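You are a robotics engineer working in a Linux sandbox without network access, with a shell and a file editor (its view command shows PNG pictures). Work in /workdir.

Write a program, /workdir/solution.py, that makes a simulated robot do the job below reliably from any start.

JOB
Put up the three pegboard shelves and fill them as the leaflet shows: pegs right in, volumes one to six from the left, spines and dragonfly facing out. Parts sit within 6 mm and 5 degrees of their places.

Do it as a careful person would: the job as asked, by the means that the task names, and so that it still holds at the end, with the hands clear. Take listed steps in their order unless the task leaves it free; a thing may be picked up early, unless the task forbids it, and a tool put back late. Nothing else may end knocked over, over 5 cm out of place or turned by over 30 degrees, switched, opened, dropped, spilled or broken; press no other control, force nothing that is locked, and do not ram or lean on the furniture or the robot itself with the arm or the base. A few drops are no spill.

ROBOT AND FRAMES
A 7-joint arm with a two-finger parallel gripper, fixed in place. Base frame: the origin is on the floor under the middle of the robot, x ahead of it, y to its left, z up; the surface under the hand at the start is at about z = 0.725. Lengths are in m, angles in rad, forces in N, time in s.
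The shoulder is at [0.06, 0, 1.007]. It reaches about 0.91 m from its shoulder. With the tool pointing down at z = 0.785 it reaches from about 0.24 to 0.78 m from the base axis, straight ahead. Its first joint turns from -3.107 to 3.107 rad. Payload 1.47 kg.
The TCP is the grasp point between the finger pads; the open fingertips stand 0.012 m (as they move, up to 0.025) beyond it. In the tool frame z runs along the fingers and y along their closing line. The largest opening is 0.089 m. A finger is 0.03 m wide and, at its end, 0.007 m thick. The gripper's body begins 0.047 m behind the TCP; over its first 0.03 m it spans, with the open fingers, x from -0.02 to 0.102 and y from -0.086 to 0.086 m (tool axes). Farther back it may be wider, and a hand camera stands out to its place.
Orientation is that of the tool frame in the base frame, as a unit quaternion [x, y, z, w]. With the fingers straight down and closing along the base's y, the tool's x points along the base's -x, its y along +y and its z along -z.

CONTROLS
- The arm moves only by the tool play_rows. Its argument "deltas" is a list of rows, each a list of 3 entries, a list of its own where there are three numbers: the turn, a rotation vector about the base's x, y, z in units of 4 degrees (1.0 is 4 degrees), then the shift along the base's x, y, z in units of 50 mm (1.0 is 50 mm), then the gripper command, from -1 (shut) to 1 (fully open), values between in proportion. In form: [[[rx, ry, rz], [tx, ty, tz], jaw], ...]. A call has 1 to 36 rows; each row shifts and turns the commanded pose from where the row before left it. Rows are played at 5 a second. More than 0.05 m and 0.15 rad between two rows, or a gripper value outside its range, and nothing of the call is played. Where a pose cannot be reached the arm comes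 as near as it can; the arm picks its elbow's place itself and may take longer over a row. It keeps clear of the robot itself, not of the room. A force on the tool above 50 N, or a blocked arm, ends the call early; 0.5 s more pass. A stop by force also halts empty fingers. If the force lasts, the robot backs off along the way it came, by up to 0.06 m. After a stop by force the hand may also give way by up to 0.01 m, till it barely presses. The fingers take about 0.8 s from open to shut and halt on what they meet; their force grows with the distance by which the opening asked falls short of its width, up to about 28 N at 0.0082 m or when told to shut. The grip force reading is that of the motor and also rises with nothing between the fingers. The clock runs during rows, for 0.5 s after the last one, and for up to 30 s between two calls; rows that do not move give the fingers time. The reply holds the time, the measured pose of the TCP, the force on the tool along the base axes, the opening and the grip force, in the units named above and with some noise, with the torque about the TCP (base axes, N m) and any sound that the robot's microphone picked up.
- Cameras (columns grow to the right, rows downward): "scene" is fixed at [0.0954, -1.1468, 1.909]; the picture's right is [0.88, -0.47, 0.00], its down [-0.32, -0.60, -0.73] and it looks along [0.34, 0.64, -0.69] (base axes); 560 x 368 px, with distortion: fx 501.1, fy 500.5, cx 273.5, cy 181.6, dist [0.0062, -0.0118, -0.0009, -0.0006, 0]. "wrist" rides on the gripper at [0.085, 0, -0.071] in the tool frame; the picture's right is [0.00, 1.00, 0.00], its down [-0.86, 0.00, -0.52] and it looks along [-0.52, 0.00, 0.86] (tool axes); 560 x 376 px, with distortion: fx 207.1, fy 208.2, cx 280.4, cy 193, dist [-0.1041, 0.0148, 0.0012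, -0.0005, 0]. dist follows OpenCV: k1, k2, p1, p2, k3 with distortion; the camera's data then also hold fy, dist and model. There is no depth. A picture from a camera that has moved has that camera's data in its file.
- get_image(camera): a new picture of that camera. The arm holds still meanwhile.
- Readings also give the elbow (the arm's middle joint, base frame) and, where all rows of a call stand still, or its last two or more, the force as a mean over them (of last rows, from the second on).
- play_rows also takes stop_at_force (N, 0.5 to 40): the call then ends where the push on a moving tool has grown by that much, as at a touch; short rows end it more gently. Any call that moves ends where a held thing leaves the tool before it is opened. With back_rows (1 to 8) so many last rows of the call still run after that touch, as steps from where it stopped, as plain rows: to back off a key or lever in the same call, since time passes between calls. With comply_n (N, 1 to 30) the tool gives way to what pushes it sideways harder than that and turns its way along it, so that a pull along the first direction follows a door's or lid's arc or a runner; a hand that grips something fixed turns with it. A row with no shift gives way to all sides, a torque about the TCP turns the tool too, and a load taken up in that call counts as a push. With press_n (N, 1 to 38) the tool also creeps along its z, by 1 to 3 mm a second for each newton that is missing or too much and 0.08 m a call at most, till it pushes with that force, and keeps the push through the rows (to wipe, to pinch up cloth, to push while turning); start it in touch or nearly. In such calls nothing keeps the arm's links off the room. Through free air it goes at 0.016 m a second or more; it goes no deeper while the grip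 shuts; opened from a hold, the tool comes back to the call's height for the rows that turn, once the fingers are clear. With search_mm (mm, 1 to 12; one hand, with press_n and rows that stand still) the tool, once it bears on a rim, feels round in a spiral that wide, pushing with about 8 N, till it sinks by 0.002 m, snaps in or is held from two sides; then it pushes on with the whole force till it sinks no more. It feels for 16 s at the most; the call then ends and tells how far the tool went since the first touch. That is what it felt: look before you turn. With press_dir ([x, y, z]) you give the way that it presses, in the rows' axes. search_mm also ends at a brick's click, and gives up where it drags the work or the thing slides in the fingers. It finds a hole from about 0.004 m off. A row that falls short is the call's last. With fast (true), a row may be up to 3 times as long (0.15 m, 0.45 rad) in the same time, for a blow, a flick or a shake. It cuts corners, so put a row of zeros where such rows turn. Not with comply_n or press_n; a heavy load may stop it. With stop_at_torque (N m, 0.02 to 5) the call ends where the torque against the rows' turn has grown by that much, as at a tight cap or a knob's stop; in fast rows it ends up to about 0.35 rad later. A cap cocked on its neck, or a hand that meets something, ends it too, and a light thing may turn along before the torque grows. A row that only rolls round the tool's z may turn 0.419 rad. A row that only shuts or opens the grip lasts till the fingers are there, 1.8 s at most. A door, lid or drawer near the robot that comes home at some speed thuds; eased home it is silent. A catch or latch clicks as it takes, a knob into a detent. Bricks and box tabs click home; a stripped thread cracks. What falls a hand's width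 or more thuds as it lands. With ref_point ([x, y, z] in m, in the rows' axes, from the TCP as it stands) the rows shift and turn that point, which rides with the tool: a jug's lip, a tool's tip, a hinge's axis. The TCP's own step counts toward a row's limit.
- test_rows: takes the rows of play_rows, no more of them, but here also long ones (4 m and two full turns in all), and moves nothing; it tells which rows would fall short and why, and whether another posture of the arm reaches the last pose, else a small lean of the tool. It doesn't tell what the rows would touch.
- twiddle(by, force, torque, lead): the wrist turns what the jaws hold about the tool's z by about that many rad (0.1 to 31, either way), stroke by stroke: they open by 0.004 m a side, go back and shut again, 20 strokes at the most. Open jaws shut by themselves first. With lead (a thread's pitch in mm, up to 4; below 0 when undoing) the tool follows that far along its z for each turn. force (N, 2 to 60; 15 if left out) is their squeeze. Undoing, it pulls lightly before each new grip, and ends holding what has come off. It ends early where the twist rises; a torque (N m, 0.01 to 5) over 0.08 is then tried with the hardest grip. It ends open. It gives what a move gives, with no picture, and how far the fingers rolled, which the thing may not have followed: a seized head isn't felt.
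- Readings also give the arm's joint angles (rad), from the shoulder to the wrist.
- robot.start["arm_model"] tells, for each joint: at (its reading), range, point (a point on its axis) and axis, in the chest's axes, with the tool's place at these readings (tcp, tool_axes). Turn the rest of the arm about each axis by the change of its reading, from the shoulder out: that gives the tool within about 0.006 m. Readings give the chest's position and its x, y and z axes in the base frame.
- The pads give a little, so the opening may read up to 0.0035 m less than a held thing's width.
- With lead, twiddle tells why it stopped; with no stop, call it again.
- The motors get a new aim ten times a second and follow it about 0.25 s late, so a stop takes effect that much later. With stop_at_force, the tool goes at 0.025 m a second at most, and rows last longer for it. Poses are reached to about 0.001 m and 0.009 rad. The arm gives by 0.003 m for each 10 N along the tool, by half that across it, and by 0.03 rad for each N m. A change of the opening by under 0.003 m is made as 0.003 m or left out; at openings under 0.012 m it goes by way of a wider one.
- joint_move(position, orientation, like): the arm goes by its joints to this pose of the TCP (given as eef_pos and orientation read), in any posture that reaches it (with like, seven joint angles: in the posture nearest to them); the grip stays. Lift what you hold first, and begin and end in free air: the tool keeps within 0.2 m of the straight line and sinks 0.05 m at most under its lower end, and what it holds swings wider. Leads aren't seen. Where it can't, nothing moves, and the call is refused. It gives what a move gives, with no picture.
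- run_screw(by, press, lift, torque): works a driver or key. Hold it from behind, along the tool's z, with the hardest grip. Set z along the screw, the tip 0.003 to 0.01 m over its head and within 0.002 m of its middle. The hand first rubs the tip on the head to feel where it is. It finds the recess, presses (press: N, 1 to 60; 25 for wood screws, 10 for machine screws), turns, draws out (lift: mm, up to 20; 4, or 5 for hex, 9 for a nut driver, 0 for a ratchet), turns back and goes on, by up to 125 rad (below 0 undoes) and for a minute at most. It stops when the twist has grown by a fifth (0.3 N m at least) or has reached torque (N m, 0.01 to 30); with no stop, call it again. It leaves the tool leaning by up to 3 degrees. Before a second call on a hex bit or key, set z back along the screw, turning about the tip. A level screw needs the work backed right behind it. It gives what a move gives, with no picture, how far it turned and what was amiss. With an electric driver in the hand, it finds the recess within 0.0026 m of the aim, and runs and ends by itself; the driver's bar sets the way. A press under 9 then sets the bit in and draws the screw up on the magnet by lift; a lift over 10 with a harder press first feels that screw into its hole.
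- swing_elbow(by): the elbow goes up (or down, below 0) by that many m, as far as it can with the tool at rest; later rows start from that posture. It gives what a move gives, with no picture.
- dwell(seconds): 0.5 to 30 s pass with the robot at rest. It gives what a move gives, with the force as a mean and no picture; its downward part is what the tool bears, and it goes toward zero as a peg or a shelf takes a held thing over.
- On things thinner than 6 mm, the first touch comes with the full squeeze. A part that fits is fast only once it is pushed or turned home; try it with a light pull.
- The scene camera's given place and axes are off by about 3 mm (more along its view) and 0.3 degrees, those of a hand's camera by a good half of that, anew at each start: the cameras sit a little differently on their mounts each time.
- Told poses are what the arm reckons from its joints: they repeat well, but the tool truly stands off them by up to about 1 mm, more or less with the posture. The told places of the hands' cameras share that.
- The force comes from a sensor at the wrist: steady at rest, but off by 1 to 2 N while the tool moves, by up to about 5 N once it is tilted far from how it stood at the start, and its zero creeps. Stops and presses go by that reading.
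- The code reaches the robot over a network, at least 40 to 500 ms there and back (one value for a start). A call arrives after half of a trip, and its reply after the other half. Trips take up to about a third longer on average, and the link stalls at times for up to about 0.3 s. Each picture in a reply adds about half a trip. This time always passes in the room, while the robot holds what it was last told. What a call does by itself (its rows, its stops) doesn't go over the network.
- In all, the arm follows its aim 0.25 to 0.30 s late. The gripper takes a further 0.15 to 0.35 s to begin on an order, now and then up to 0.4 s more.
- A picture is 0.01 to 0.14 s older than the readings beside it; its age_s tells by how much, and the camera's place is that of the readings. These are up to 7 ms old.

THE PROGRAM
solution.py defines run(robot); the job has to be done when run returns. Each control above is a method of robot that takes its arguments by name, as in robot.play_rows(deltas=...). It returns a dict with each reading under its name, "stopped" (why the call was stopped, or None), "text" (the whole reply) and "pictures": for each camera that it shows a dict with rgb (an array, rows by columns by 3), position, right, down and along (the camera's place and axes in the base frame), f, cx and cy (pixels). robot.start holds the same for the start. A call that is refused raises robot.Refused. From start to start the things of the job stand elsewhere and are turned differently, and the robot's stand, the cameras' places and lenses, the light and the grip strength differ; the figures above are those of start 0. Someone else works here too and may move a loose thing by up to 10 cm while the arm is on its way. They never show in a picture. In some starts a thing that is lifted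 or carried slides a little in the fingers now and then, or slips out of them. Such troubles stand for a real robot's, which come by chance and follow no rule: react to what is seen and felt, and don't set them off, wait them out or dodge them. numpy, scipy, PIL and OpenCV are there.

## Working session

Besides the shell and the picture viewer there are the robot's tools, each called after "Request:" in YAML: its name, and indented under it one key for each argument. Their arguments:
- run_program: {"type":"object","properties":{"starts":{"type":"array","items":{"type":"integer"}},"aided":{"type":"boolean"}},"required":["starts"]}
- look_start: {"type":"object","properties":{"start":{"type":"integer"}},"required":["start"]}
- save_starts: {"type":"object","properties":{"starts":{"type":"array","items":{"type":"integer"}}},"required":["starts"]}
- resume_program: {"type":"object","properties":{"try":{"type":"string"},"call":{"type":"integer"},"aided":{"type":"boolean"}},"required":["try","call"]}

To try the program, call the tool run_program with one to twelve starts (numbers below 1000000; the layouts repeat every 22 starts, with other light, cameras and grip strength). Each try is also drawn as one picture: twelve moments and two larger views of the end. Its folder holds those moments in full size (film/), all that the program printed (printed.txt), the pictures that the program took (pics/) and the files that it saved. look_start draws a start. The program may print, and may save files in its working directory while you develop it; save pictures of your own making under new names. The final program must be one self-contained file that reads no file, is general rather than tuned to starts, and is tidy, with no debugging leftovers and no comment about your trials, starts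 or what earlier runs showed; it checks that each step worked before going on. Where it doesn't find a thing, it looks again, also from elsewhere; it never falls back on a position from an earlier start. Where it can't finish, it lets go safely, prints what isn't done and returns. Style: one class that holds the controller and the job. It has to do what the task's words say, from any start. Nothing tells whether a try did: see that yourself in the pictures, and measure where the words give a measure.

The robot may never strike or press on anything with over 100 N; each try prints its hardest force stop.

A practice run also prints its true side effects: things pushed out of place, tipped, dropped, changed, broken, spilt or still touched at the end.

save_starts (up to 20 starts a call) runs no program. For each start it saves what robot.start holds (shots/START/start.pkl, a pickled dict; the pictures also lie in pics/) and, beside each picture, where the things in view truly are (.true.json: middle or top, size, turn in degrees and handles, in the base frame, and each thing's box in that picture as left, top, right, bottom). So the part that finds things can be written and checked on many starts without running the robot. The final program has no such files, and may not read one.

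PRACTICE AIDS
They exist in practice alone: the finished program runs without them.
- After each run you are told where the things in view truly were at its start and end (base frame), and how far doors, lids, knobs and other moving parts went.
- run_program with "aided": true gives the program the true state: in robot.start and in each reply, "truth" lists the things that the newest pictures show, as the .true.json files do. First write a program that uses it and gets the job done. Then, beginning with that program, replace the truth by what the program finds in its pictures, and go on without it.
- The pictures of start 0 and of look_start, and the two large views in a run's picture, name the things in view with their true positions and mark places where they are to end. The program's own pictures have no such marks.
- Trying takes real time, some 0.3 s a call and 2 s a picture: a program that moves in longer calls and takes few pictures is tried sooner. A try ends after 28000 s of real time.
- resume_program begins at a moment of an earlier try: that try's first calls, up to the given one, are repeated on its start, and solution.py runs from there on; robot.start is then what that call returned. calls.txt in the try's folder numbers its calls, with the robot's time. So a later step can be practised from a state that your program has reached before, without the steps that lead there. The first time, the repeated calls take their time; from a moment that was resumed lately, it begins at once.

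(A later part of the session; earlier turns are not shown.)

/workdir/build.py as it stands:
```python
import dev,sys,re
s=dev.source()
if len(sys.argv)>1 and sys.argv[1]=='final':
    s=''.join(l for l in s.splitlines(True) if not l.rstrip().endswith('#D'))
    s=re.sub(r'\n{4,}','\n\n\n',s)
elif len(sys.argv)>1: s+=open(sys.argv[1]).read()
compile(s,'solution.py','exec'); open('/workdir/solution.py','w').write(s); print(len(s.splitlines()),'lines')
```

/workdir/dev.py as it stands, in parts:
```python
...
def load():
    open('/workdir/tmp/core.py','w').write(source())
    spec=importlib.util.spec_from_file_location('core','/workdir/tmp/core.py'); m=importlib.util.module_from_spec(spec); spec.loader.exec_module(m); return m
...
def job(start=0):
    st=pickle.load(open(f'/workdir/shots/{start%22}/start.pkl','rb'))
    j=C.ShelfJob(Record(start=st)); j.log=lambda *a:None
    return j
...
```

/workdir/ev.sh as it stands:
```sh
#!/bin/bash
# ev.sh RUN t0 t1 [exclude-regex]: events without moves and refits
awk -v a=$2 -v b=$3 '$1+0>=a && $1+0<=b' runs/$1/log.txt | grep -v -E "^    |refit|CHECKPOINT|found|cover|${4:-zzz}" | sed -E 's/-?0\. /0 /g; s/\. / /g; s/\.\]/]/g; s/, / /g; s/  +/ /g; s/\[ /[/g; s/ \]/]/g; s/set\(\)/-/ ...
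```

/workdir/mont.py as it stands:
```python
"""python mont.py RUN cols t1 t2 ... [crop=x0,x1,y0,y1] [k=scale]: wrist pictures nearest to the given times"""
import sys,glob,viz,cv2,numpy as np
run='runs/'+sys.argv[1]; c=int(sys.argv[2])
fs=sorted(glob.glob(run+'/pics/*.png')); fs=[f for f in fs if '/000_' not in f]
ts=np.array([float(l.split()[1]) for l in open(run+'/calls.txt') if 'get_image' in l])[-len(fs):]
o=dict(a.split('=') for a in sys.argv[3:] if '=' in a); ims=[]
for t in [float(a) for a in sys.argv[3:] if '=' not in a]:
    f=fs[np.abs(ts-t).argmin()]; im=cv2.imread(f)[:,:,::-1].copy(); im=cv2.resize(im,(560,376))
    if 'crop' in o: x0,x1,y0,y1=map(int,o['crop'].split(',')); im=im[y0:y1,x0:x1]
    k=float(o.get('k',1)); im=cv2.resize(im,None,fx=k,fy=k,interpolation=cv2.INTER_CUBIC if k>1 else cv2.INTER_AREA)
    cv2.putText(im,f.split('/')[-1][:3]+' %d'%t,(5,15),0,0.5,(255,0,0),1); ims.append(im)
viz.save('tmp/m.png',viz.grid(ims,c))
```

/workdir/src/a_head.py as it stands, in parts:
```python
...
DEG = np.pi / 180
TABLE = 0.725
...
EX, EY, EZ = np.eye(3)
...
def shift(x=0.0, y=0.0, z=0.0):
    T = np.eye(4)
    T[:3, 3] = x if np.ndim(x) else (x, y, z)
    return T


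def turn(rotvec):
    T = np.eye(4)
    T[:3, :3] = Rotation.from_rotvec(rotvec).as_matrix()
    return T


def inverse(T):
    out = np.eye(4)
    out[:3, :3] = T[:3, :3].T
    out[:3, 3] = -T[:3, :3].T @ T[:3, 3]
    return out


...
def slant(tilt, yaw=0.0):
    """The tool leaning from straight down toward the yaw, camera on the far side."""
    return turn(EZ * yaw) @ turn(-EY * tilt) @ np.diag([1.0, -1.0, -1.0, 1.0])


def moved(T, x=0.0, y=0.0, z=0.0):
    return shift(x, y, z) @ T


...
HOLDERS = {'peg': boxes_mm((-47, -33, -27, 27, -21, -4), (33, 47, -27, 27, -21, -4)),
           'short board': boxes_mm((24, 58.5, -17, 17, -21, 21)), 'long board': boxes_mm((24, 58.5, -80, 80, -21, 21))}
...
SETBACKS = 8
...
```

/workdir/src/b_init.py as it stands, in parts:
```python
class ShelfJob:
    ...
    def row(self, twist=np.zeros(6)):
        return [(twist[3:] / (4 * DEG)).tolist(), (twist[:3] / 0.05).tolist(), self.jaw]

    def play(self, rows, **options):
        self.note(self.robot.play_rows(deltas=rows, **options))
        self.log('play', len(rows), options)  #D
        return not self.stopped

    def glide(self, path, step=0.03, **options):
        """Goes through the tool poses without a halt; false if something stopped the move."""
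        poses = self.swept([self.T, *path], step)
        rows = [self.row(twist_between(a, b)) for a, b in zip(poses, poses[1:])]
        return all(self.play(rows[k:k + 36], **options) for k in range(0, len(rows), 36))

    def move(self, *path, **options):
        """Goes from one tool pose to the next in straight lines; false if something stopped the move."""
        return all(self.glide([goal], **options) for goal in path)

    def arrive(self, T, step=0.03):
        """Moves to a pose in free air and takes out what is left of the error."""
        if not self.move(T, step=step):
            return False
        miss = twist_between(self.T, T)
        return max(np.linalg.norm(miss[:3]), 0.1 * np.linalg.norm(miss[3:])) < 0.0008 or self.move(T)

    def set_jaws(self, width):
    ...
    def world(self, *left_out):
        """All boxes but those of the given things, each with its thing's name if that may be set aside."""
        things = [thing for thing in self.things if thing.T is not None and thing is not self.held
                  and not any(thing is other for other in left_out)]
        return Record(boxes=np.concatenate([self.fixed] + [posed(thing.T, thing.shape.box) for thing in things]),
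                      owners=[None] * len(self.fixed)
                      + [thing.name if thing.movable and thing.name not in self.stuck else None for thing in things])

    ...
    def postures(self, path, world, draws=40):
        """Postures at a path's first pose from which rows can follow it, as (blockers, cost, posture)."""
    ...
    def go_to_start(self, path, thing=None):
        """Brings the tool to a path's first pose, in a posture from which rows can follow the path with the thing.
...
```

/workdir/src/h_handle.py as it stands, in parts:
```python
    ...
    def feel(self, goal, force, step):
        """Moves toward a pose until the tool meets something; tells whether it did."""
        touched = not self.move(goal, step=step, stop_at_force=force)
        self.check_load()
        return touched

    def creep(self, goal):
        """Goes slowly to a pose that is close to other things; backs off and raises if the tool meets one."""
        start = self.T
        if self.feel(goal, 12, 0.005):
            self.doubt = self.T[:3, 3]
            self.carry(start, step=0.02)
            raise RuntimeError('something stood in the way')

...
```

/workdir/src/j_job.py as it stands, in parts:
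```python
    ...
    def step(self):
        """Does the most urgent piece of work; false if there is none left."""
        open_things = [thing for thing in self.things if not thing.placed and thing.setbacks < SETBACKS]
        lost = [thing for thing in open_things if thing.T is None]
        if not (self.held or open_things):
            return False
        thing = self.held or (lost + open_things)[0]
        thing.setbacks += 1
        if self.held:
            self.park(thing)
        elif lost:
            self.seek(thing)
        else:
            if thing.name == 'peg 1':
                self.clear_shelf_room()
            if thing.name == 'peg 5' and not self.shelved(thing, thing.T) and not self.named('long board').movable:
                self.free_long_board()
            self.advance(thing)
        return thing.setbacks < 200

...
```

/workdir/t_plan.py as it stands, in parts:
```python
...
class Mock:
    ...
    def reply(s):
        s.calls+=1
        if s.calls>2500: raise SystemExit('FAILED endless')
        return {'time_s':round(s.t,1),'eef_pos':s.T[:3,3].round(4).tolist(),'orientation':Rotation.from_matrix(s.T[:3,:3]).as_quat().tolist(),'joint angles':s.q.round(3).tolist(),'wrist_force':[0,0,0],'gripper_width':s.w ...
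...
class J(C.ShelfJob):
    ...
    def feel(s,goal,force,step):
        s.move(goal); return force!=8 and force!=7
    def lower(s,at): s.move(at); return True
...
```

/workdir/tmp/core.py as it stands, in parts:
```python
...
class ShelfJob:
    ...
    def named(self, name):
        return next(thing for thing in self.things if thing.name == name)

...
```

```bash
cd /workdir && cat /tmp/bash_jobs.1000/8afada4ae164/stdout; kill -- -$(cat /tmp/bash_jobs.1000/8afada4ae164/pid) 2>/dev/null; tail -4 runs/020_start0/log.txt | cut -c1-200; tail -2 runs/020_start0/calls.txt | cut -c1-100; (timeout 200 python t_plan.py 0 > tmp/o.txt 2>&1; head -30 tmp/o.txt | cut -c1-170)
```

```text
1977 lines
    164.0 play 8 {} [0.3729, -0.5537, 0.8422] [-1.41, 0.637, 0.159, 1.714, 1.07, 0.887, -2.086] F [0.7, 1.2, -1.0] w 0.0889 0.0 
164.0 refit volume 4 2 0.02 [ 2.8 -5.1  0.  -0.   0.   0.1] 0.56 161 [0.01 0.01 0.02] truth cream [-1.8  0.1  0. ] yaw 0 tilt 90
164.0 refit volume 4 2 0.02 [ 2.8 -5.1  0.  -0.   0.   0.1] 0.56 161 [0.01 0.01 0.02] truth cream [-1.8  0.1  0. ] yaw 0 tilt 90
164.0 CHECKPOINT flat
81 164.0 s play_rows
82 164.1 s get_image
```

```bash
cd /workdir && (timeout 100 python -u t_plan.py 0 > tmp/o.txt 2>&1; head -20 tmp/o.txt | cut -c1-170; wc -l tmp/o.txt)
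```

```text
== layout 0
0 0 plan left bookend (set(), 5.3, [0.257, -0.439], 'aside', [0.0, 0.0], False, 0.016, [17.0, -1.0, -6.0], [-0.05, 0.71, -0.71])
something stood in the way
10 1 TROUBLE something stood in the way
11 1 plan left bookend (set(), 4.4, [0.257, -0.439], 'aside', [0.0, 0.0], False, 0.016, [17.0, -1.0, -6.0], [-0.05, 0.71, -0.71])
something stood in the way
18 2 TROUBLE something stood in the way
19 2 plan left bookend (set(), 4.3, [0.257, -0.439], 'aside', [0.0, 0.0], False, 0.016, [17.0, -1.0, -6.0], [-0.05, 0.71, -0.71])
something stood in the way
25 2 TROUBLE something stood in the way
26 3 plan left bookend (set(), 4.4, [0.257, -0.439], 'aside', [0.0, 0.0], False, 0.016, [17.0, -1.0, -6.0], [-0.05, 0.71, -0.71])
something stood in the way
33 3 TROUBLE something stood in the way
34 3 plan left bookend (set(), 4.4, [0.257, -0.439], 'aside', [0.0, 0.0], False, 0.016, [17.0, -1.0, -6.0], [-0.05, 0.71, -0.71])
something stood in the way
40 4 TROUBLE something stood in the way
41 4 plan left bookend (set(), 4.4, [0.257, -0.439], 'aside', [0.0, 0.0], False, 0.016, [17.0, -1.0, -6.0], [-0.05, 0.71, -0.71])
something stood in the way
48 5 TROUBLE something stood in the way
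49 5 plan left bookend (set(), 4.4, [0.257, -0.439], 'aside', [0.0, 0.0], False, 0.016, [17.0, -1.0, -6.0], [-0.05, 0.71, -0.71])
111 tmp/o.txt
```

```bash
cd /workdir && sed -i 's/if self.feel(goal, 12, 0.005):/if self.feel(goal, 13, 0.005):/' src/h_handle.py && sed -i 's/return force!=8 and force!=7/return force not in (8,7,13)/' t_plan.py && cat > tmp/e1.py <<'E'
def go(job):
    book = job.named(job.flat)
    def say(w):
        t = [t for t in job.robot.get_image(camera='wrist')['truth'] if 'cream' in t['name']]
        print(w, job.T[:3, 3].round(4), 'w', job.width, job.reply['gripper_force'], job.force, job.stopped, t and (t[0]['centre'], t[0].get('tilt')))
    c = np.array([0.497, -0.555, 0])
    t, z1 = 45 * DEG, 0.008
    w = (0.022 - z1) / np.sin(t)
    best = None
    for roll in (90, -90):
        at = slant(t, -np.pi / 2) @ turn(EZ * roll * DEG)
        up = np.array([0, -np.cos(t), np.sin(t)])
        at[:3, 3] = np.array([c[0], c[1] + 0.045, TABLE + z1]) + up * w / 2 - at[:3, 2] * 0.0243
        pivot = shift(c[0], c[1] - 0.045, TABLE)
        arc = [pivot @ turn(EX * a * DEG) @ inverse(pivot) @ at for a in range(0, 91, 5)]
        path = [at @ shift(z=-0.1), at] + arc
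        p = job.postures(path, job.world(book))
        print(roll, p[:1])
        if p and (best is None or p[0][1] < best[0]):
            best = p[0][1], path, at, arc
    _, path, at, arc = best
    job.set_jaws(w + 0.004)
    job.go_to_start(path, book)
    job.arrive(at @ shift(z=-0.015))
    job.feel(at, 8, 0.002); say('at')
    job.set_jaws(0); job.play([job.row()] * 3); say('shut')
    job.play([job.row()] * 5); say('shut')
    if job.width > 0.005:
        for a, b in ((0, 3), (3, 9), (9, 19)):
            job.glide(arc[a:b], 0.005); say('arc')
    job.set_jaws(0.04); job.move(moved(job.T, z=0.06)); say('end')
E
python resume.py 020_start0 flat tmp/e1.py
```

```text
1998 lines
time 164.0
call 82 164.1 s get_image
```

Request:
resume_program:
  try: "020_start0"
  call: 82
  aided: true

```text
start 0: the program crashed; ended at 165 s after 1 calls; force stops 0; side effects: none; picture: runs/021_start0/film.png
truly, at the start (base frame, m): oak peg middle [0.55, 0.108, 0.746], turned -90.0 degrees; oak peg middle [0.55, 0.062, 0.746], turned -90.0 degrees; short walnut board middle [0.54, -0.225, 0.783], turned 0.0 degrees; oak peg middle [0.55, 0.012, 0.746], turned -90.0 degrees; oak peg middle [0.55, -0.038, 0.746], turned -90.0 degrees; long walnut board middle [0.66, -0.33, 0.783], turned -90.0 degrees; oak peg middle [0.55, -0.088, 0.746], turned -90.0 degrees; oak peg middle [0.55, -0.142, 0.746], turned -90.0 degrees; short walnut board middle [0.54, -0.295, 0.783], turned 0.0 degrees; blue pocket volume middle [0.635, 0.259, 0.79], turned -91.0 degrees; green pocket volume middle [0.75, 0.36, 0.79], turned -71.0 degrees; red pocket volume middle [0.597, 0.164, 0.79], turned -87.0 degrees; cream pocket volume middle [0.568, 0.312, 0.79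], turned -102.0 degrees; teal pocket volume middle [0.545, 0.208, 0.79], turned -88.0 degrees; brown pocket volume middle [0.625, 0.412, 0.79], turned -99.0 degrees; small black bookend middle [0.467, 0.432, 0.765], turned -43.0 degrees
truly, at the end (base frame, m): oak peg middle [0.55, 0.108, 0.746], turned -90.0 degrees; oak peg middle [0.55, 0.062, 0.746], turned -90.0 degrees; short walnut board middle [0.54, -0.225, 0.783], turned 0.0 degrees; oak peg middle [0.55, 0.012, 0.746], turned -90.0 degrees; oak peg middle [0.55, -0.038, 0.746], turned -90.0 degrees; long walnut board middle [0.66, -0.33, 0.783], turned -90.0 degrees; oak peg middle [0.55, -0.088, 0.746], turned -90.0 degrees; oak peg middle [0.55, -0.142, 0.746], turned -90.0 degrees; short walnut board middle [0.54, -0.295, 0.783], turned 0.0 degrees; blue pocket volume middle [0.635, 0.259, 0.79], turned -91.0 degrees; green pocket volume middle [0.75, 0.36, 0.79], turned -71.0 degrees; red pocket volume middle [0.597, 0.164, 0.79], turned -87.0 degrees; cream pocket volume middle [0.497, -0.555, 0.736], turned 0.0 degrees; teal pocket volume middle [0.545, 0.208, 0.79], turned -88.0 degrees; brown pocket volume middle [0.625, 0.412, 0.79], turned -99.0 degrees; small black bookend middle [0.467, 0.432, 0.765], turned -43.0 degrees
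90 []
-90 []
Traceback (most recent call last):
  File "solution.py", line 1998, in run
    go(job)
    ~~^^^^^
  File "solution.py", line 1976, in go
    _, path, at, arc = best
    ^^^^^^^^^^^^^^^^
TypeError: cannot unpack non-iterable NoneType object
```

```bash
cd /workdir && sed -i 's/range(0, 91, 5)/range(0, 46, 5)/; s/((0, 3), (3, 9), (9, 19))/((0, 3), (3, 6), (6, 10))/' tmp/e1.py && python resume.py 020_start0 flat tmp/e1.py
```

```text
1998 lines
time 164.0
call 82 164.1 s get_image
```

Request:
resume_program:
  try: "020_start0"
  call: 82
  aided: true

```text
start 0: the program ran to its end; ended at 185 s after 16 calls; force stops 0; side effects: none; picture: runs/022_start0/film.png
truly, at the start (base frame, m): oak peg middle [0.55, 0.108, 0.746], turned -90.0 degrees; oak peg middle [0.55, 0.062, 0.746], turned -90.0 degrees; short walnut board middle [0.54, -0.225, 0.783], turned 0.0 degrees; oak peg middle [0.55, 0.012, 0.746], turned -90.0 degrees; oak peg middle [0.55, -0.038, 0.746], turned -90.0 degrees; long walnut board middle [0.66, -0.33, 0.783], turned -90.0 degrees; oak peg middle [0.55, -0.088, 0.746], turned -90.0 degrees; oak peg middle [0.55, -0.142, 0.746], turned -90.0 degrees; short walnut board middle [0.54, -0.295, 0.783], turned 0.0 degrees; blue pocket volume middle [0.635, 0.259, 0.79], turned -91.0 degrees; green pocket volume middle [0.75, 0.36, 0.79], turned -71.0 degrees; red pocket volume middle [0.597, 0.164, 0.79], turned -87.0 degrees; cream pocket volume middle [0.568, 0.312, 0.79], turned -102.0 degrees; teal pocket volume middle [0.545, 0.208, 0.79], turned -88.0 degrees; brown pocket volume middle [0.625, 0.412, 0.79], turned -99.0 degrees; small black bookend middle [0.467, 0.432, 0.765], turned -43.0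 degrees
truly, at the end (base frame, m): oak peg middle [0.55, 0.108, 0.746], turned -90.0 degrees; oak peg middle [0.55, 0.062, 0.746], turned -90.0 degrees; short walnut board middle [0.54, -0.225, 0.783], turned 0.0 degrees; oak peg middle [0.55, 0.012, 0.746], turned -90.0 degrees; oak peg middle [0.55, -0.038, 0.746], turned -90.0 degrees; long walnut board middle [0.66, -0.33, 0.783], turned -90.0 degrees; short walnut board middle [0.54, -0.295, 0.783], turned 0.0 degrees; blue pocket volume middle [0.635, 0.259, 0.79], turned -91.0 degrees; green pocket volume middle [0.75, 0.36, 0.79], turned -71.0 degrees; red pocket volume middle [0.597, 0.164, 0.79], turned -87.0 degrees; cream pocket volume middle [0.499, -0.563, 0.736], turned 4.0 degrees; teal pocket volume middle [0.545, 0.208, 0.79], turned -88.0 degrees; brown pocket volume middle [0.625, 0.412, 0.79], turned -99.0 degrees; small black bookend middle [0.467, 0.432, 0.765], turned -43.0 degrees; small black bookend middle [0.725, 0.175, 0.765], turned 5.0 degrees; dragonfly plaque middle [0.577, -0.377, 0.736], turned -9.0 degrees
90 []
-90 [(set(), np.float64(1.9002517763158324), array([-0.88506835,  0.50845775,  0.27661708,  1.94840395, -1.44959891,  0.72127114,  0.50625937]))]
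at [ 0.4961 -0.4996  0.7568] w 0.0234 0.1 [-1.5 -0.3 -0.2] None ([0.498, -0.555, 0.736], 90)
shut [ 0.4985 -0.5001  0.7633] w 0.0 22.9 [-2.4  0.5  7.9] None ([0.499, -0.563, 0.736], 90)
shut [ 0.4985 -0.5001  0.7633] w 0.0 22.6 [-2.4  0.5  7.9] None ([0.499, -0.563, 0.736], 90)
end [ 0.4962 -0.5     0.8177] w 0.0399 0.1 [-1.5 -1.2 -0.5] None ([0.499, -0.563, 0.736], 90)
```

```bash
cd /workdir && grep found runs/020_start0/log.txt | tail -5; python - <<'E'
import pickle,numpy as np
L=pickle.load(open('tmp/layouts.pkl','rb'))
print([(n,L[n]['things']['frame'][:3,3].round(2).tolist()) for n in list(L)[:4]])
E
ls runs/022_start0/pics | head; python mont.py 022_start0 1 185 >/dev/null 2>&1; ls runs/022_start0/film
```

```text
73.7 found vase [0.403  0.1895 0.7725] 0.0 0.44
73.7 found plant [ 0.7012 -0.0452  0.765 ] 0.0 0.43
73.7 found left bookend [0.7278 0.1759 0.765 ] -84.8 0.6
73.7 found right bookend [0.4674 0.4337 0.765 ] -133.4 0.59
73.7 found frame [ 0.5324 -0.3538  0.769 ] 152.5 0.6
[(0, [0.53, -0.35, 0.77]), (1, [0.6, -0.36, 0.77]), (2, [0.41, -0.06, 0.77]), (3, [0.4, -0.39, 0.77])]
104_wrist.json
104_wrist.png
113_wrist.json
113_wrist.png
116_wrist.json
116_wrist.png
118_wrist.json
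118_wrist.png
122_wrist.json
122_wrist.png
00_164s.png
01_164s.png
02_173s.png
03_173s.png
04_173s.png
05_173s.png
06_183s.png
07_183s.png
08_183s.png
09_183s.png
10_185s.png
11_185s.png
```

View /workdir/runs/022_start0/film.png

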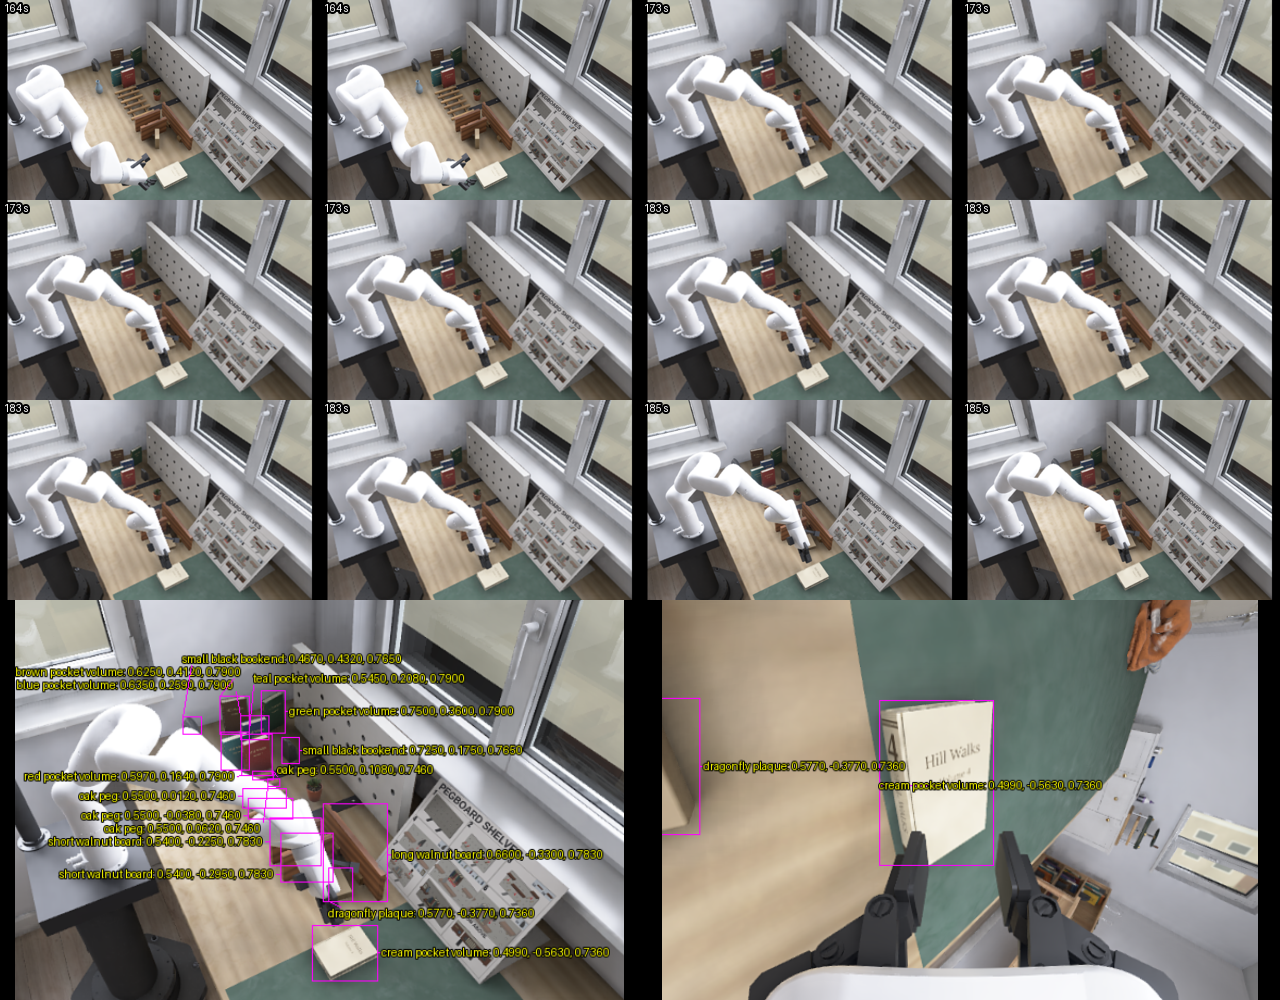

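```bash
cd /workdir
python - <<'E'
def sub(f,a,b):
    s=open('src/'+f).read(); assert s.count(a)==1,(f,a,s.count(a)); open('src/'+f,'w').write(s.replace(a,b))
sub('j_job.py',"""        thing.setbacks += 1
""","""        if not self.held and any(other.kind in HOLDERS and not other.placed and other.setbacks >= SETBACKS for other in self.things):
            return False
        thing.setbacks += 1
""")
E
python build.py && (timeout 280 python -u t_plan.py 2 > tmp/o.txt 2>&1 & timeout 280 python -u t_plan.py 15 > tmp/o2.txt 2>&1; wait; tail -n 2 tmp/o.txt tmp/o2.txt | cut -c1-170; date)
```

```text
1955 lines
==> tmp/o.txt <==
not done: []
OK 1167 678

==> tmp/o2.txt <==
not done: []
OK 1079 637
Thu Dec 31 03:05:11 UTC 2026
```

Request:
run_program:
  starts: [2,15,6,20,21,9]
  aided: true

```text
start 2: the program ran to its end; ended at 1286 s after 608 calls; force stops 0; side effects: none; picture: runs/023_start2/film.png
truly, at the start (base frame, m): oak peg middle [0.55, 0.158, 0.746], turned -90.0 degrees; oak peg middle [0.55, 0.112, 0.746], turned -90.0 degrees; short walnut board middle [0.54, -0.175, 0.783], turned 0.0 degrees; oak peg middle [0.55, 0.062, 0.746], turned -90.0 degrees; oak peg middle [0.55, 0.012, 0.746], turned -90.0 degrees; long walnut board middle [0.66, -0.28, 0.783], turned -90.0 degrees; oak peg middle [0.55, -0.038, 0.746], turned -90.0 degrees; oak peg middle [0.55, -0.092, 0.746], turned -90.0 degrees; short walnut board middle [0.54, -0.245, 0.783], turned 0.0 degrees; blue pocket volume middle [0.694, 0.321, 0.79], turned -86.0 degrees; green pocket volume middle [0.65, 0.499, 0.79], turned -111.0 degrees; red pocket volume middle [0.616, 0.208, 0.79], turned -99.0 degrees; cream pocket volume middle [0.578, 0.336,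 0.79], turned -90.0 degrees; teal pocket volume middle [0.616, 0.263, 0.79], turned -103.0 degrees; brown pocket volume middle [0.718, 0.397, 0.79], turned -110.0 degrees; small black bookend middle [0.495, 0.269, 0.765], turned 100.0 degrees
truly, at the end (base frame, m): oak peg middle [0.777, 0.331, 0.888], turned -90.0 degrees; oak peg middle [0.777, 0.251, 0.888], turned -91.0 degrees; short walnut board middle [0.575, -0.175, 0.782], turned 0.0 degrees; oak peg middle [0.777, 0.17, 0.808], turned -90.0 degrees; oak peg middle [0.777, -0.07, 0.808], turned -90.0 degrees; long walnut board middle [0.762, 0.048, 0.82], turned 90.0 degrees; oak peg middle [0.777, -0.15, 0.968], turned -90.0 degrees; oak peg middle [0.777, -0.23, 0.968], turned -89.0 degrees; short walnut board middle [0.54, -0.245, 0.783], turned 0.0 degrees; blue pocket volume middle [0.374, -0.509, 0.79], turned -148.0 degrees; green pocket volume middle [0.65, 0.499, 0.79], turned -111.0 degrees; red pocket volume middle [0.494, -0.419, 0.79], turned -134.0 degrees; cream pocket volume middle [0.578, 0.336, 0.79], turned -90.0 degrees; teal pocket volume middle [0.465, -0.511, 0.79], turned -142.0 degrees; brown pocket volume middle [0.217, -0.459, 0.77], turned -161.0 degrees; small black bookend middle [0.495, 0.269, 0.765], turned 100.0 degrees
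the volume 6 slipped out of the fingers
the peg 2 did not come to rest as it should
the left board cannot be put there as it is held
the left board did not come to rest as it should
the left board did not come to rest as it should
the left board is not where it was
not done: ['left board', 'right board', 'left bookend', 'volume 1', 'volume 2', 'volume 3', 'volume 4', 'volume 5', 'volume 6', 'right bookend', 'plant', 'frame', 'vase']

start 15: the program ran to its end; ended at 2329 s after 1226 calls; force stops 0; side effects: none; picture: runs/023_start15/film.png
truly, at the start (base frame, m): oak peg middle [0.55, 0.058, 0.746], turned -90.0 degrees; oak peg middle [0.55, 0.012, 0.746], turned -90.0 degrees; short walnut board middle [0.54, -0.275, 0.783], turned 0.0 degrees; oak peg middle [0.55, -0.038, 0.746], turned -90.0 degrees; oak peg middle [0.55, -0.088, 0.746], turned -90.0 degrees; long walnut board middle [0.66, -0.38, 0.783], turned -90.0 degrees; oak peg middle [0.55, -0.138, 0.746], turned -90.0 degrees; oak peg middle [0.55, -0.192, 0.746], turned -90.0 degrees; short walnut board middle [0.54, -0.345, 0.783], turned 0.0 degrees; blue pocket volume middle [0.544, 0.203, 0.79], turned -85.0 degrees; green pocket volume middle [0.72, 0.396, 0.79], turned -114.0 degrees; red pocket volume middle [0.646, 0.123, 0.79], turned -92.0 degrees; cream pocket volume middle [0.733, 0.267, 0.79], turned -107.0 degrees; teal pocket volume middle [0.701, 0.209, 0.79], turned -81.0 degrees; brown pocket volume middle [0.607, 0.344, 0.79], turned -72.0 degrees; small black bookend middle [0.383, 0.243, 0.765], turned 98.0 degrees
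truly, at the end (base frame, m): oak peg middle [0.777, 0.23, 0.888], turned -90.0 degrees; oak peg middle [0.777, 0.15, 0.888], turned -90.0 degrees; short walnut board middle [0.762, 0.188, 0.9], turned 90.0 degrees; oak peg middle [0.777, -0.17, 0.808], turned -90.0 degrees; long walnut board middle [0.762, -0.05, 0.82], turned 90.0 degrees; oak peg middle [0.777, -0.249, 0.968], turned -91.0 degrees; oak peg middle [0.777, -0.33, 0.968], turned -89.0 degrees; short walnut board middle [0.762, -0.291, 0.98], turned 90.0 degrees; blue pocket volume middle [0.761, 0.008, 0.893], turned -90.0 degrees; green pocket volume middle [0.761, -0.015, 0.893], turned -90.0 degrees; red pocket volume middle [0.761, -0.038, 0.893], turned -90.0 degrees; cream pocket volume middle [0.762, -0.062, 0.893], turned -90.0 degrees; teal pocket volume middle [0.76, -0.085, 0.893], turned -90.0 degrees; brown pocket volume middle [0.761, -0.108, 0.893], turned -90.0 degrees; small black bookend middle [0.762, 0.04, 0.868], turned 90.0 degrees; small black bookend middle [0.76, -0.142, 0.868], turned -90.0 degrees
the peg 2 did not come to rest as it should
the peg 4 did not come to rest as it should
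the peg 4 cannot be put there as it is held
the frame slipped out of the fingers
not done: ['frame']

start 6: the program ran to its end; ended at 526 s after 268 calls; force stops 0; side effects: none; picture: runs/023_start6/film.png
truly, at the start (base frame, m): oak peg middle [0.55, 0.058, 0.746], turned -90.0 degrees; oak peg middle [0.55, 0.012, 0.746], turned -90.0 degrees; short walnut board middle [0.54, -0.275, 0.783], turned 0.0 degrees; oak peg middle [0.55, -0.038, 0.746], turned -90.0 degrees; oak peg middle [0.55, -0.088, 0.746], turned -90.0 degrees; long walnut board middle [0.66, -0.38, 0.783], turned -90.0 degrees; oak peg middle [0.55, -0.138, 0.746], turned -90.0 degrees; oak peg middle [0.55, -0.192, 0.746], turned -90.0 degrees; short walnut board middle [0.54, -0.345, 0.783], turned 0.0 degrees; blue pocket volume middle [0.625, 0.219, 0.79], turned -92.0 degrees; green pocket volume middle [0.698, 0.403, 0.79], turned -79.0 degrees; red pocket volume middle [0.622, 0.116, 0.79], turned -85.0 degrees; cream pocket volume middle [0.73, 0.216, 0.79], turned -120.0 degrees; teal pocket volume middle [0.617, 0.17, 0.79], turned -84.0 degrees; brown pocket volume middle [0.602, 0.295, 0.79], turned -77.0 degrees; small black bookend middle [0.361, 0.209, 0.765], turned 38.0 degrees
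truly, at the end (base frame, m): oak peg middle [0.55, 0.058, 0.746], turned -90.0 degrees; oak peg middle [0.55, 0.012, 0.746], turned -90.0 degrees; short walnut board middle [0.54, -0.275, 0.783], turned 0.0 degrees; oak peg middle [0.55, -0.038, 0.746], turned -90.0 degrees; oak peg middle [0.55, -0.088, 0.746], turned -90.0 degrees; long walnut board middle [0.66, -0.38, 0.783], turned -90.0 degrees; oak peg middle [0.55, -0.138, 0.746], turned -90.0 degrees; oak peg middle [0.55, -0.192, 0.746], turned -90.0 degrees; short walnut board middle [0.54, -0.345, 0.783], turned 0.0 degrees; blue pocket volume middle [0.285, -0.548, 0.79], turned -158.0 degrees; green pocket volume middle [0.698, 0.403, 0.79], turned -79.0 degrees; red pocket volume middle [0.622, 0.116, 0.79], turned -85.0 degrees; cream pocket volume middle [0.404, -0.488, 0.79], turned -145.0 degrees; teal pocket volume middle [0.617, 0.17, 0.79], turned -84.0 degrees; brown pocket volume middle [0.523, -0.487, 0.79], turned -136.0 degrees; small black bookend middle [0.361, 0.209, 0.765], turned 38.0 degrees
the fingers did not get hold of the vase
the fingers did not get hold of the vase
the fingers did not get hold of the vase
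the fingers did not get hold of the vase
the fingers did not get hold of the vase
the fingers did not get hold of the vase
the fingers did not get hold of the vase
the fingers did not get hold of the vase
not done: ['peg 1', 'peg 2', 'peg 3', 'peg 4', 'peg 5', 'peg 6', 'long board', 'left board', 'right board', 'left bookend', 'volume 1', 'volume 2', 'volume 3', 'volume 4', 'volume 5', 'volume 6', 'right bookend', 'plant', 'frame', 'vase']

start 20: the program ran to its end; ended at 455 s after 233 calls; force stops 0; side effects: none; picture: runs/023_start20/film.png
truly, at the start (base frame, m): oak peg middle [0.55, 0.008, 0.746], turned -90.0 degrees; oak peg middle [0.55, -0.038, 0.746], turned -90.0 degrees; short walnut board middle [0.54, -0.325, 0.783], turned 0.0 degrees; oak peg middle [0.55, -0.088, 0.746], turned -90.0 degrees; oak peg middle [0.55, -0.138, 0.746], turned -90.0 degrees; long walnut board middle [0.66, -0.43, 0.783], turned -90.0 degrees; oak peg middle [0.55, -0.188, 0.746], turned -90.0 degrees; oak peg middle [0.55, -0.242, 0.746], turned -90.0 degrees; short walnut board middle [0.54, -0.395, 0.783], turned 0.0 degrees; blue pocket volume middle [0.6, 0.173, 0.79], turned -93.0 degrees; green pocket volume middle [0.591, 0.352, 0.79], turned -77.0 degrees; red pocket volume middle [0.74, 0.082, 0.79], turned -110.0 degrees; cream pocket volume middle [0.603, 0.224, 0.79], turned -97.0 degrees; teal pocket volume middle [0.621, 0.089, 0.79], turned -87.0 degrees; brown pocket volume middle [0.695, 0.28, 0.79], turned -94.0 degrees; small black bookend middle [0.525, 0.28, 0.765], turned -79.0 degrees
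truly, at the end (base frame, m): oak peg middle [0.55, 0.008, 0.746], turned -90.0 degrees; oak peg middle [0.55, -0.038, 0.746], turned -90.0 degrees; short walnut board middle [0.54, -0.325, 0.783], turned 0.0 degrees; oak peg middle [0.55, -0.088, 0.746], turned -90.0 degrees; oak peg middle [0.55, -0.138, 0.746], turned -90.0 degrees; long walnut board middle [0.66, -0.43, 0.783], turned -90.0 degrees; oak peg middle [0.55, -0.188, 0.746], turned -90.0 degrees; oak peg middle [0.55, -0.242, 0.746], turned -90.0 degrees; short walnut board middle [0.54, -0.395, 0.783], turned 0.0 degrees; blue pocket volume middle [0.6, 0.173, 0.79], turned -93.0 degrees; green pocket volume middle [0.591, 0.352, 0.79], turned -77.0 degrees; red pocket volume middle [0.375, -0.508, 0.79], turned -148.0 degrees; cream pocket volume middle [0.603, 0.224, 0.79], turned -97.0 degrees; teal pocket volume middle [0.621, 0.089, 0.79], turned -87.0 degrees; brown pocket volume middle [0.695, 0.28, 0.79], turned -94.0 degrees; small black bookend middle [0.525, 0.28, 0.765], turned -79.0 degrees
the fingers did not get hold of the vase
the fingers did not get hold of the vase
the fingers did not get hold of the vase
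the fingers did not get hold of the vase
the fingers did not get hold of the vase
the fingers did not get hold of the vase
the fingers did not get hold of the vase
the fingers did not get hold of the vase
not done: ['peg 1', 'peg 2', 'peg 3', 'peg 4', 'peg 5', 'peg 6', 'long board', 'left board', 'right board', 'left bookend', 'volume 1', 'volume 2', 'volume 3', 'volume 4', 'volume 5', 'volume 6', 'right bookend', 'plant', 'frame', 'vase']

start 21: the program ran to its end; ended at 2217 s after 1107 calls; force stops 0; side effects: none; picture: runs/023_start21/film.png
truly, at the start (base frame, m): oak peg middle [0.55, 0.108, 0.746], turned -90.0 degrees; oak peg middle [0.55, 0.062, 0.746], turned -90.0 degrees; short walnut board middle [0.54, -0.225, 0.783], turned 0.0 degrees; oak peg middle [0.55, 0.012, 0.746], turned -90.0 degrees; oak peg middle [0.55, -0.038, 0.746], turned -90.0 degrees; long walnut board middle [0.66, -0.33, 0.783], turned -90.0 degrees; oak peg middle [0.55, -0.088, 0.746], turned -90.0 degrees; oak peg middle [0.55, -0.142, 0.746], turned -90.0 degrees; short walnut board middle [0.54, -0.295, 0.783], turned 0.0 degrees; blue pocket volume middle [0.612, 0.255, 0.79], turned -83.0 degrees; green pocket volume middle [0.74, 0.417, 0.79], turned -58.0 degrees; red pocket volume middle [0.638, 0.166, 0.79], turned -97.0 degrees; cream pocket volume middle [0.666, 0.317, 0.79], turned -89.0 degrees; teal pocket volume middle [0.624, 0.212, 0.79], turned -90.0 degrees; brown pocket volume middle [0.588, 0.403, 0.79], turned -117.0 degrees; small black bookend middle [0.732, 0.237, 0.765], turned 43.0 degrees
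truly, at the end (base frame, m): oak peg middle [0.776, 0.281, 0.888], turned -90.0 degrees; oak peg middle [0.777, 0.201, 0.888], turned -91.0 degrees; short walnut board middle [0.762, 0.239, 0.9], turned 90.0 degrees; oak peg middle [0.776, 0.122, 0.808], turned -92.0 degrees; oak peg middle [0.776, -0.12, 0.808], turned -90.0 degrees; long walnut board middle [0.762, 0.001, 0.82], turned 90.0 degrees; oak peg middle [0.777, -0.199, 0.968], turned -91.0 degrees; oak peg middle [0.777, -0.28, 0.968], turned -90.0 degrees; short walnut board middle [0.762, -0.241, 0.98], turned 90.0 degrees; blue pocket volume middle [0.763, 0.058, 0.893], turned -90.0 degrees; green pocket volume middle [0.76, 0.036, 0.893], turned -90.0 degrees; red pocket volume middle [0.761, 0.012, 0.893], turned -90.0 degrees; cream pocket volume middle [0.761, -0.012, 0.893], turned -90.0 degrees; teal pocket volume middle [0.76, -0.035, 0.893], turned -90.0 degrees; brown pocket volume middle [0.737, 0.168, 0.77], turned -88.0 degrees; small black bookend middle [0.763, 0.089, 0.868], turned 90.0 degrees
the arm found no way there
the volume 6 slipped out of the fingers
the right bookend slipped out of the fingers
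not done: ['volume 6', 'right bookend']

start 9: the program ran to its end; ended at 659 s after 393 calls; force stops 0; side effects: none; picture: runs/023_start9/film.png
truly, at the start (base frame, m): oak peg middle [0.55, 0.158, 0.746], turned -90.0 degrees; oak peg middle [0.55, 0.112, 0.746], turned -90.0 degrees; short walnut board middle [0.54, -0.175, 0.783], turned 0.0 degrees; oak peg middle [0.55, 0.062, 0.746], turned -90.0 degrees; oak peg middle [0.55, 0.012, 0.746], turned -90.0 degrees; long walnut board middle [0.66, -0.28, 0.783], turned -90.0 degrees; oak peg middle [0.55, -0.038, 0.746], turned -90.0 degrees; oak peg middle [0.55, -0.092, 0.746], turned -90.0 degrees; short walnut board middle [0.54, -0.245, 0.783], turned 0.0 degrees; blue pocket volume middle [0.618, 0.322, 0.79], turned -93.0 degrees; green pocket volume middle [0.49, 0.424, 0.79], turned -94.0 degrees; red pocket volume middle [0.662, 0.218, 0.79], turned -98.0 degrees; cream pocket volume middle [0.516, 0.242, 0.79], turned -124.0 degrees; teal pocket volume middle [0.625, 0.268, 0.79], turned -95.0 degrees; brown pocket volume middle [0.621, 0.408, 0.79], turned -63.0 degrees; small black bookend middle [0.758, 0.324, 0.765], turned -77.0 degrees
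truly, at the end (base frame, m): oak peg middle [0.777, 0.331, 0.888], turned -90.0 degrees; oak peg middle [0.777, 0.25, 0.888], turned -90.0 degrees; short walnut board middle [0.54, -0.175, 0.783], turned 0.0 degrees; oak peg middle [0.551, 0.058, 0.746], turned -90.0 degrees; oak peg middle [0.55, 0.012, 0.746], turned -90.0 degrees; long walnut board middle [0.66, -0.28, 0.783], turned -90.0 degrees; oak peg middle [0.55, -0.038, 0.746], turned -90.0 degrees; oak peg middle [0.55, -0.092, 0.746], turned -90.0 degrees; short walnut board middle [0.54, -0.245, 0.783], turned 0.0 degrees; blue pocket volume middle [0.618, 0.322, 0.79], turned -93.0 degrees; green pocket volume middle [0.49, 0.424, 0.79], turned -94.0 degrees; red pocket volume middle [0.377, -0.516, 0.79], turned -148.0 degrees; cream pocket volume middle [0.516, 0.242, 0.79], turned -124.0 degrees; teal pocket volume middle [0.255, -0.571, 0.79], turned -161.0 degrees; brown pocket volume middle [0.621, 0.408, 0.79], turned -63.0 degrees; small black bookend middle [0.465, -0.452, 0.765], turned -141.0 degrees
the peg 3 did not come to rest as it should
the peg 3 did not come to rest as it should
the peg 3 did not come to rest as it should
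the peg 3 did not come to rest as it should
not done: ['peg 3', 'peg 4', 'peg 5', 'peg 6', 'long board', 'left board', 'right board', 'left bookend', 'volume 1', 'volume 2', 'volume 3', 'volume 4', 'volume 5', 'volume 6', 'right bookend', 'plant', 'frame', 'vase']
```

```bash
cd /workdir
./ev.sh 023_start9 330 480 "plan|learn" 120 | head -60
```

```text
348.5 grip peg 2 1 0.55 0.52 [-1 0 1 0 -1 -0]  oak p [1.3 0.6 0.5] yaw 0 tilt 90
351.2 grip peg 2 1 0.48 0.48 [-2 0 0 0 -2 0]  oak p [0.8 0 0.5] yaw 0 tilt 90
355.8 grip peg 2 1 0.51 0.53 [0 0 -1 0 -1 0]  oak p [0.3 0.1 0.5] yaw 0 tilt 90
360.2 peck 0.0 0.0 9.60679355465594
362.9 peg depth 36.006847996935456
366.4 sideways True [1 2 -0.2]
367.4 released off [-4.2 0.5 -1.1 0.2 -0.1 0.3]
384.2 pushed peg 2 [1.2 1.3 0.5 0.1 -0.2 0.2]
408.4 grip peg 3 1 0.52 0.51 [-1 0 0 0 -1 0]  oak p [1.4 -0.1 0.2] yaw 0 tilt 90
410.7 grip peg 3 1 0.53 0.55 [-1 0 0 0 0 0]  oak p [0.7 -0.3 0.3] yaw 0 tilt 90
417.2 grip peg 3 1 0.56 0.57 [1 0 -1 0 -1 0]  oak p [1 0.6 0.2] yaw 0 tilt 90
421.8 peck 0.0 0.0 9.818452573368639
424.4 peg depth 35.51848873266992
427.5 sideways  [0.6 2.1 0.1]
431.9 TROUBLE the peg 3 did not come to rest as it should
433.3 grip peg 3 1 0.54 0.54 [1 0 1 0 1 -0]  oak p [1.2 0.5 1] yaw 0 tilt 91
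436.8 grip peg 3 1 0.59 0.58 [1 0 0 0 0 -0]  oak p [0.9 -0.1 0.5] yaw 0 tilt 90
442.0 grip peg 3 1 0.52 0.52 [1 0 1 0 1 -0]  oak p [0.7 0.1 0.6] yaw 0 tilt 90
450.3 released off [0.7 -0.3 0 0.3 -0.1 0]
474.8 grip peg 3 1 0.58 0.59 [-1 0 -3 0 -5 0]  oak p [1.1 -0.5 0.9] yaw 0 tilt 90
477.3 grip peg 3 1 0.41 0.46 [-2 0 -5 0 -7 -0]  oak p [0.8 -0.6 0.1] yaw 0 tilt 90
```

```bash
cd /workdir && for r in 6 20; do grep -E "found vase|plan vase" runs/023_start$r/log.txt | head -2 | cut -c1-200; t=$(grep -m1 "TROUBLE" runs/023_start$r/log.txt | cut -d' ' -f1); awk -v t=$t '$1+0>=t-12 && $1+0<=t' runs/023_start$r/log.txt | sed -E 's/\[[-0-9., ]{38,}\] F/F/' | cut -c1-150 | tail -12; done
```

```text
87.1 found vase [0.8325 0.3043 0.7725] 0.0 0.47
161.8 plan vase ({'volume 1', 'volume 6'}, 32.7, [0.286, -0.55], 'aside', [0.0, 0.0], False, 0.016, [-9.0, 0.0, 36.0], [0.97, 0.0, -0.26])
    315.3 play 13 {'stop_at_force': 8} [0.8241, 0.304, 0.8096] F [0.4, -0.9, -0.1] w 0.0383 0.1 
    316.4 play 1 {} [0.8251, 0.3037, 0.8086] F [0.5, -1.0, -0.4] w 0.0383 0.0 
    317.5 play 1 {} [0.8235, 0.3042, 0.8077] F [0.4, -1.0, -0.4] w 0.0383 0.1 
    319.2 play 1 {} [0.8237, 0.3044, 0.8088] F [0.2, -0.9, -0.1] w 0.0265 27.8 
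    320.4 play 2 {} [0.8237, 0.3044, 0.8088] F [0.2, -1.0, 0.2] w 0.0265 27.9 
    321.9 play 1 {} [0.8237, 0.3044, 0.8087] F [0.3, -1.2, -0.3] w 0.0383 0.0 
    323.4 play 3 {} [0.8243, 0.304, 0.8715] F [0.2, -1.1, -0.6] w 0.0383 0.1 
    325.2 play 4 {} [0.8246, 0.3048, 0.9761] F [0.3, -1.1, 0.0] w 0.0383 0.1 
325.2 TROUBLE the fingers did not get hold of the vase
325.2 plan vase (set(), 16.0, [0.376, -0.1], 'aside', [0.0, 0.0], False, 0.016, [9.0, 0.0, 36.0], [0.97, -0.0, -0.26])
325.2 CHECKPOINT vase
91.5 found vase [0.7409 0.1782 0.7725] 0.0 0.54
225.1 plan vase (set(), 5.8, [0.466, -0.51], 'aside', [0.0, 0.0], False, 0.016, [-0.0, 0.0, 43.0], [0.0, 0.0, -1.0])
    247.6 play 13 {'stop_at_force': 8} [0.7412, 0.1791, 0.8149] F [-0.5, -0.3, 0.3] w 0.0381 0.1 
    248.6 play 1 {} [0.7411, 0.1794, 0.8165] F [-0.2, -0.2, 0.5] w 0.0381 0.1 
    249.7 play 1 {} [0.7414, 0.1771, 0.8145] F [-0.2, -0.3, 0.7] w 0.0381 0.0 
    251.3 play 1 {} [0.7415, 0.177, 0.8146] F [-0.2, -0.3, 0.8] w 0.0266 26.8 
    252.5 play 2 {} [0.7415, 0.177, 0.8146] F [-0.2, -0.3, 0.8] w 0.0266 26.8 
    253.9 play 1 {} [0.7415, 0.177, 0.8146] F [-0.2, -0.3, 0.6] w 0.0381 0.0 
    255.3 play 3 {} [0.7413, 0.1793, 0.8806] F [-0.4, -0.7, 0.1] w 0.0381 0.0 
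    257.1 play 4 {} [0.7171, 0.1715, 0.9772] F [-0.2, -0.4, 0.1] w 0.0381 0.1 
257.1 TROUBLE the fingers did not get hold of the vase
257.1 plan vase (set(), 5.1, [0.466, -0.51], 'aside', [0.0, 0.0], False, 0.016, [-0.0, 0.0, 43.0], [0.0, 0.0, -1.0])
257.1 CHECKPOINT vase
```

```bash
cd /workdir && awk '$1+0>=421 && $1+0<=432' runs/023_start9/log.txt | sed -E 's/\[[-0-9., ]{38,}\] F/F/' | cut -c1-260 | tail -9; grep -h sideways runs/023_start*/log.txt | cut -d' ' -f3- | tr -s ' ' | tr '\n' ';' | cut -c1-1200; echo; ./ev.sh 023_start15 0 3000 "plan|learn|grip|INSP|pushed|releas|AUDIT" 100 | grep -B7 -E "TROUBLE the peg" | head -50
```

```text
    424.4 play 10 {'stop_at_force': 14} [0.7598, 0.1696, 0.8224] F [-8.2, 2.3, 1.9] w 0.0187 25.7 
424.4 peg depth 35.51848873266992
    425.3 play 1 {} [0.7586, 0.1695, 0.8227] F [0.0, 4.1, -0.1] w 0.0187 25.7 
    427.5 play 8 {'stop_at_force': 5} [0.7564, 0.1717, 0.8225] F [-0.5, -3.0, 0.5] w 0.0187 26.2 
427.5 sideways False [0.6 2.1 0.1]
    428.4 play 1 {} [0.7559, 0.1707, 0.8225] F [0.6, -1.8, 0.3] w 0.0187 25.7 
    429.6 play 3 {} [0.7032, 0.1725, 0.8236] F [-0.4, 1.4, -0.1] w 0.0187 25.7 
    431.9 play 7 {} [0.6206, 0.1692, 0.9293] F [-0.6, 1.0, -0.3] w 0.0187 26.5 
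431.9 TROUBLE the peg 3 did not come to rest as it should
True [ 0.9 1.8 -0.2];False [ 0.6 1.7 -0.1];True [1.4 1.3 0.1];True [1.1 0.9 0.5];False [0.5 1.7 0.1];True [-0.3 1.8 0.1];True [-0.1 2. 0.6];True [-0.5 2.1 0. ];True [1.5 1.8 0.1];False [ 0.3 1.9 -0.2];True [ 1.6 1.4 -0.1];True [ 2. 1. -0.3];True [0.5 1.5 0.2];True [-0.3 1.5 0.1];True [-0.4 1.8 0.2];True [ 1.1 1.3 -0.1];True [ 1. 1.3 -0.2];True [1.3 0.6 0.1];True [1.4 1.2 0.6];True [ 1.1 0.8 -1. ];True [-0.4 1.5 0.5];True [2.1 0.9 0.1];True [ 1. 2. -0.2];False [0.6 2.1 0.1];False [1.3 2.2 0.1];False [ 1.3 1.7 -0.1];False [1.6 1.9 0. ];

193.1 SLID volume 4 2 0.37 0.49 [1 -1 -11 3 1 0]  cream [-0.7 -0.5 -1.9] yaw 0 tilt 2
372.8 peck 0.0 0.0 9.581977247851587
375.6 peg depth 37.18118858242581
379.2 sideways True [0.9 1.8 -0.2]
441.4 peck 0.0 0.0 9.409841399665098
444.2 peg depth 36.4107216272714
447.6 sideways  [0.6 1.7 -0.1]
452.1 TROUBLE the peg 2 did not come to rest as it should
--
516.4 sideways True [1.4 1.3 0.1]
575.0 peck 0.0 0.0 9.781555132293448
577.7 peg depth 37.18150808262812
581.1 sideways True [1.1 0.9 0.5]
642.9 peck 0.0 0.0 9.079041217161251
645.7 peg depth 36.87862284447335
649.0 sideways  [0.5 1.7 0.1]
653.9 TROUBLE the peg 4 did not come to rest as it should
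655.7 TROUBLE the peg 4 cannot be put there as it is held
```

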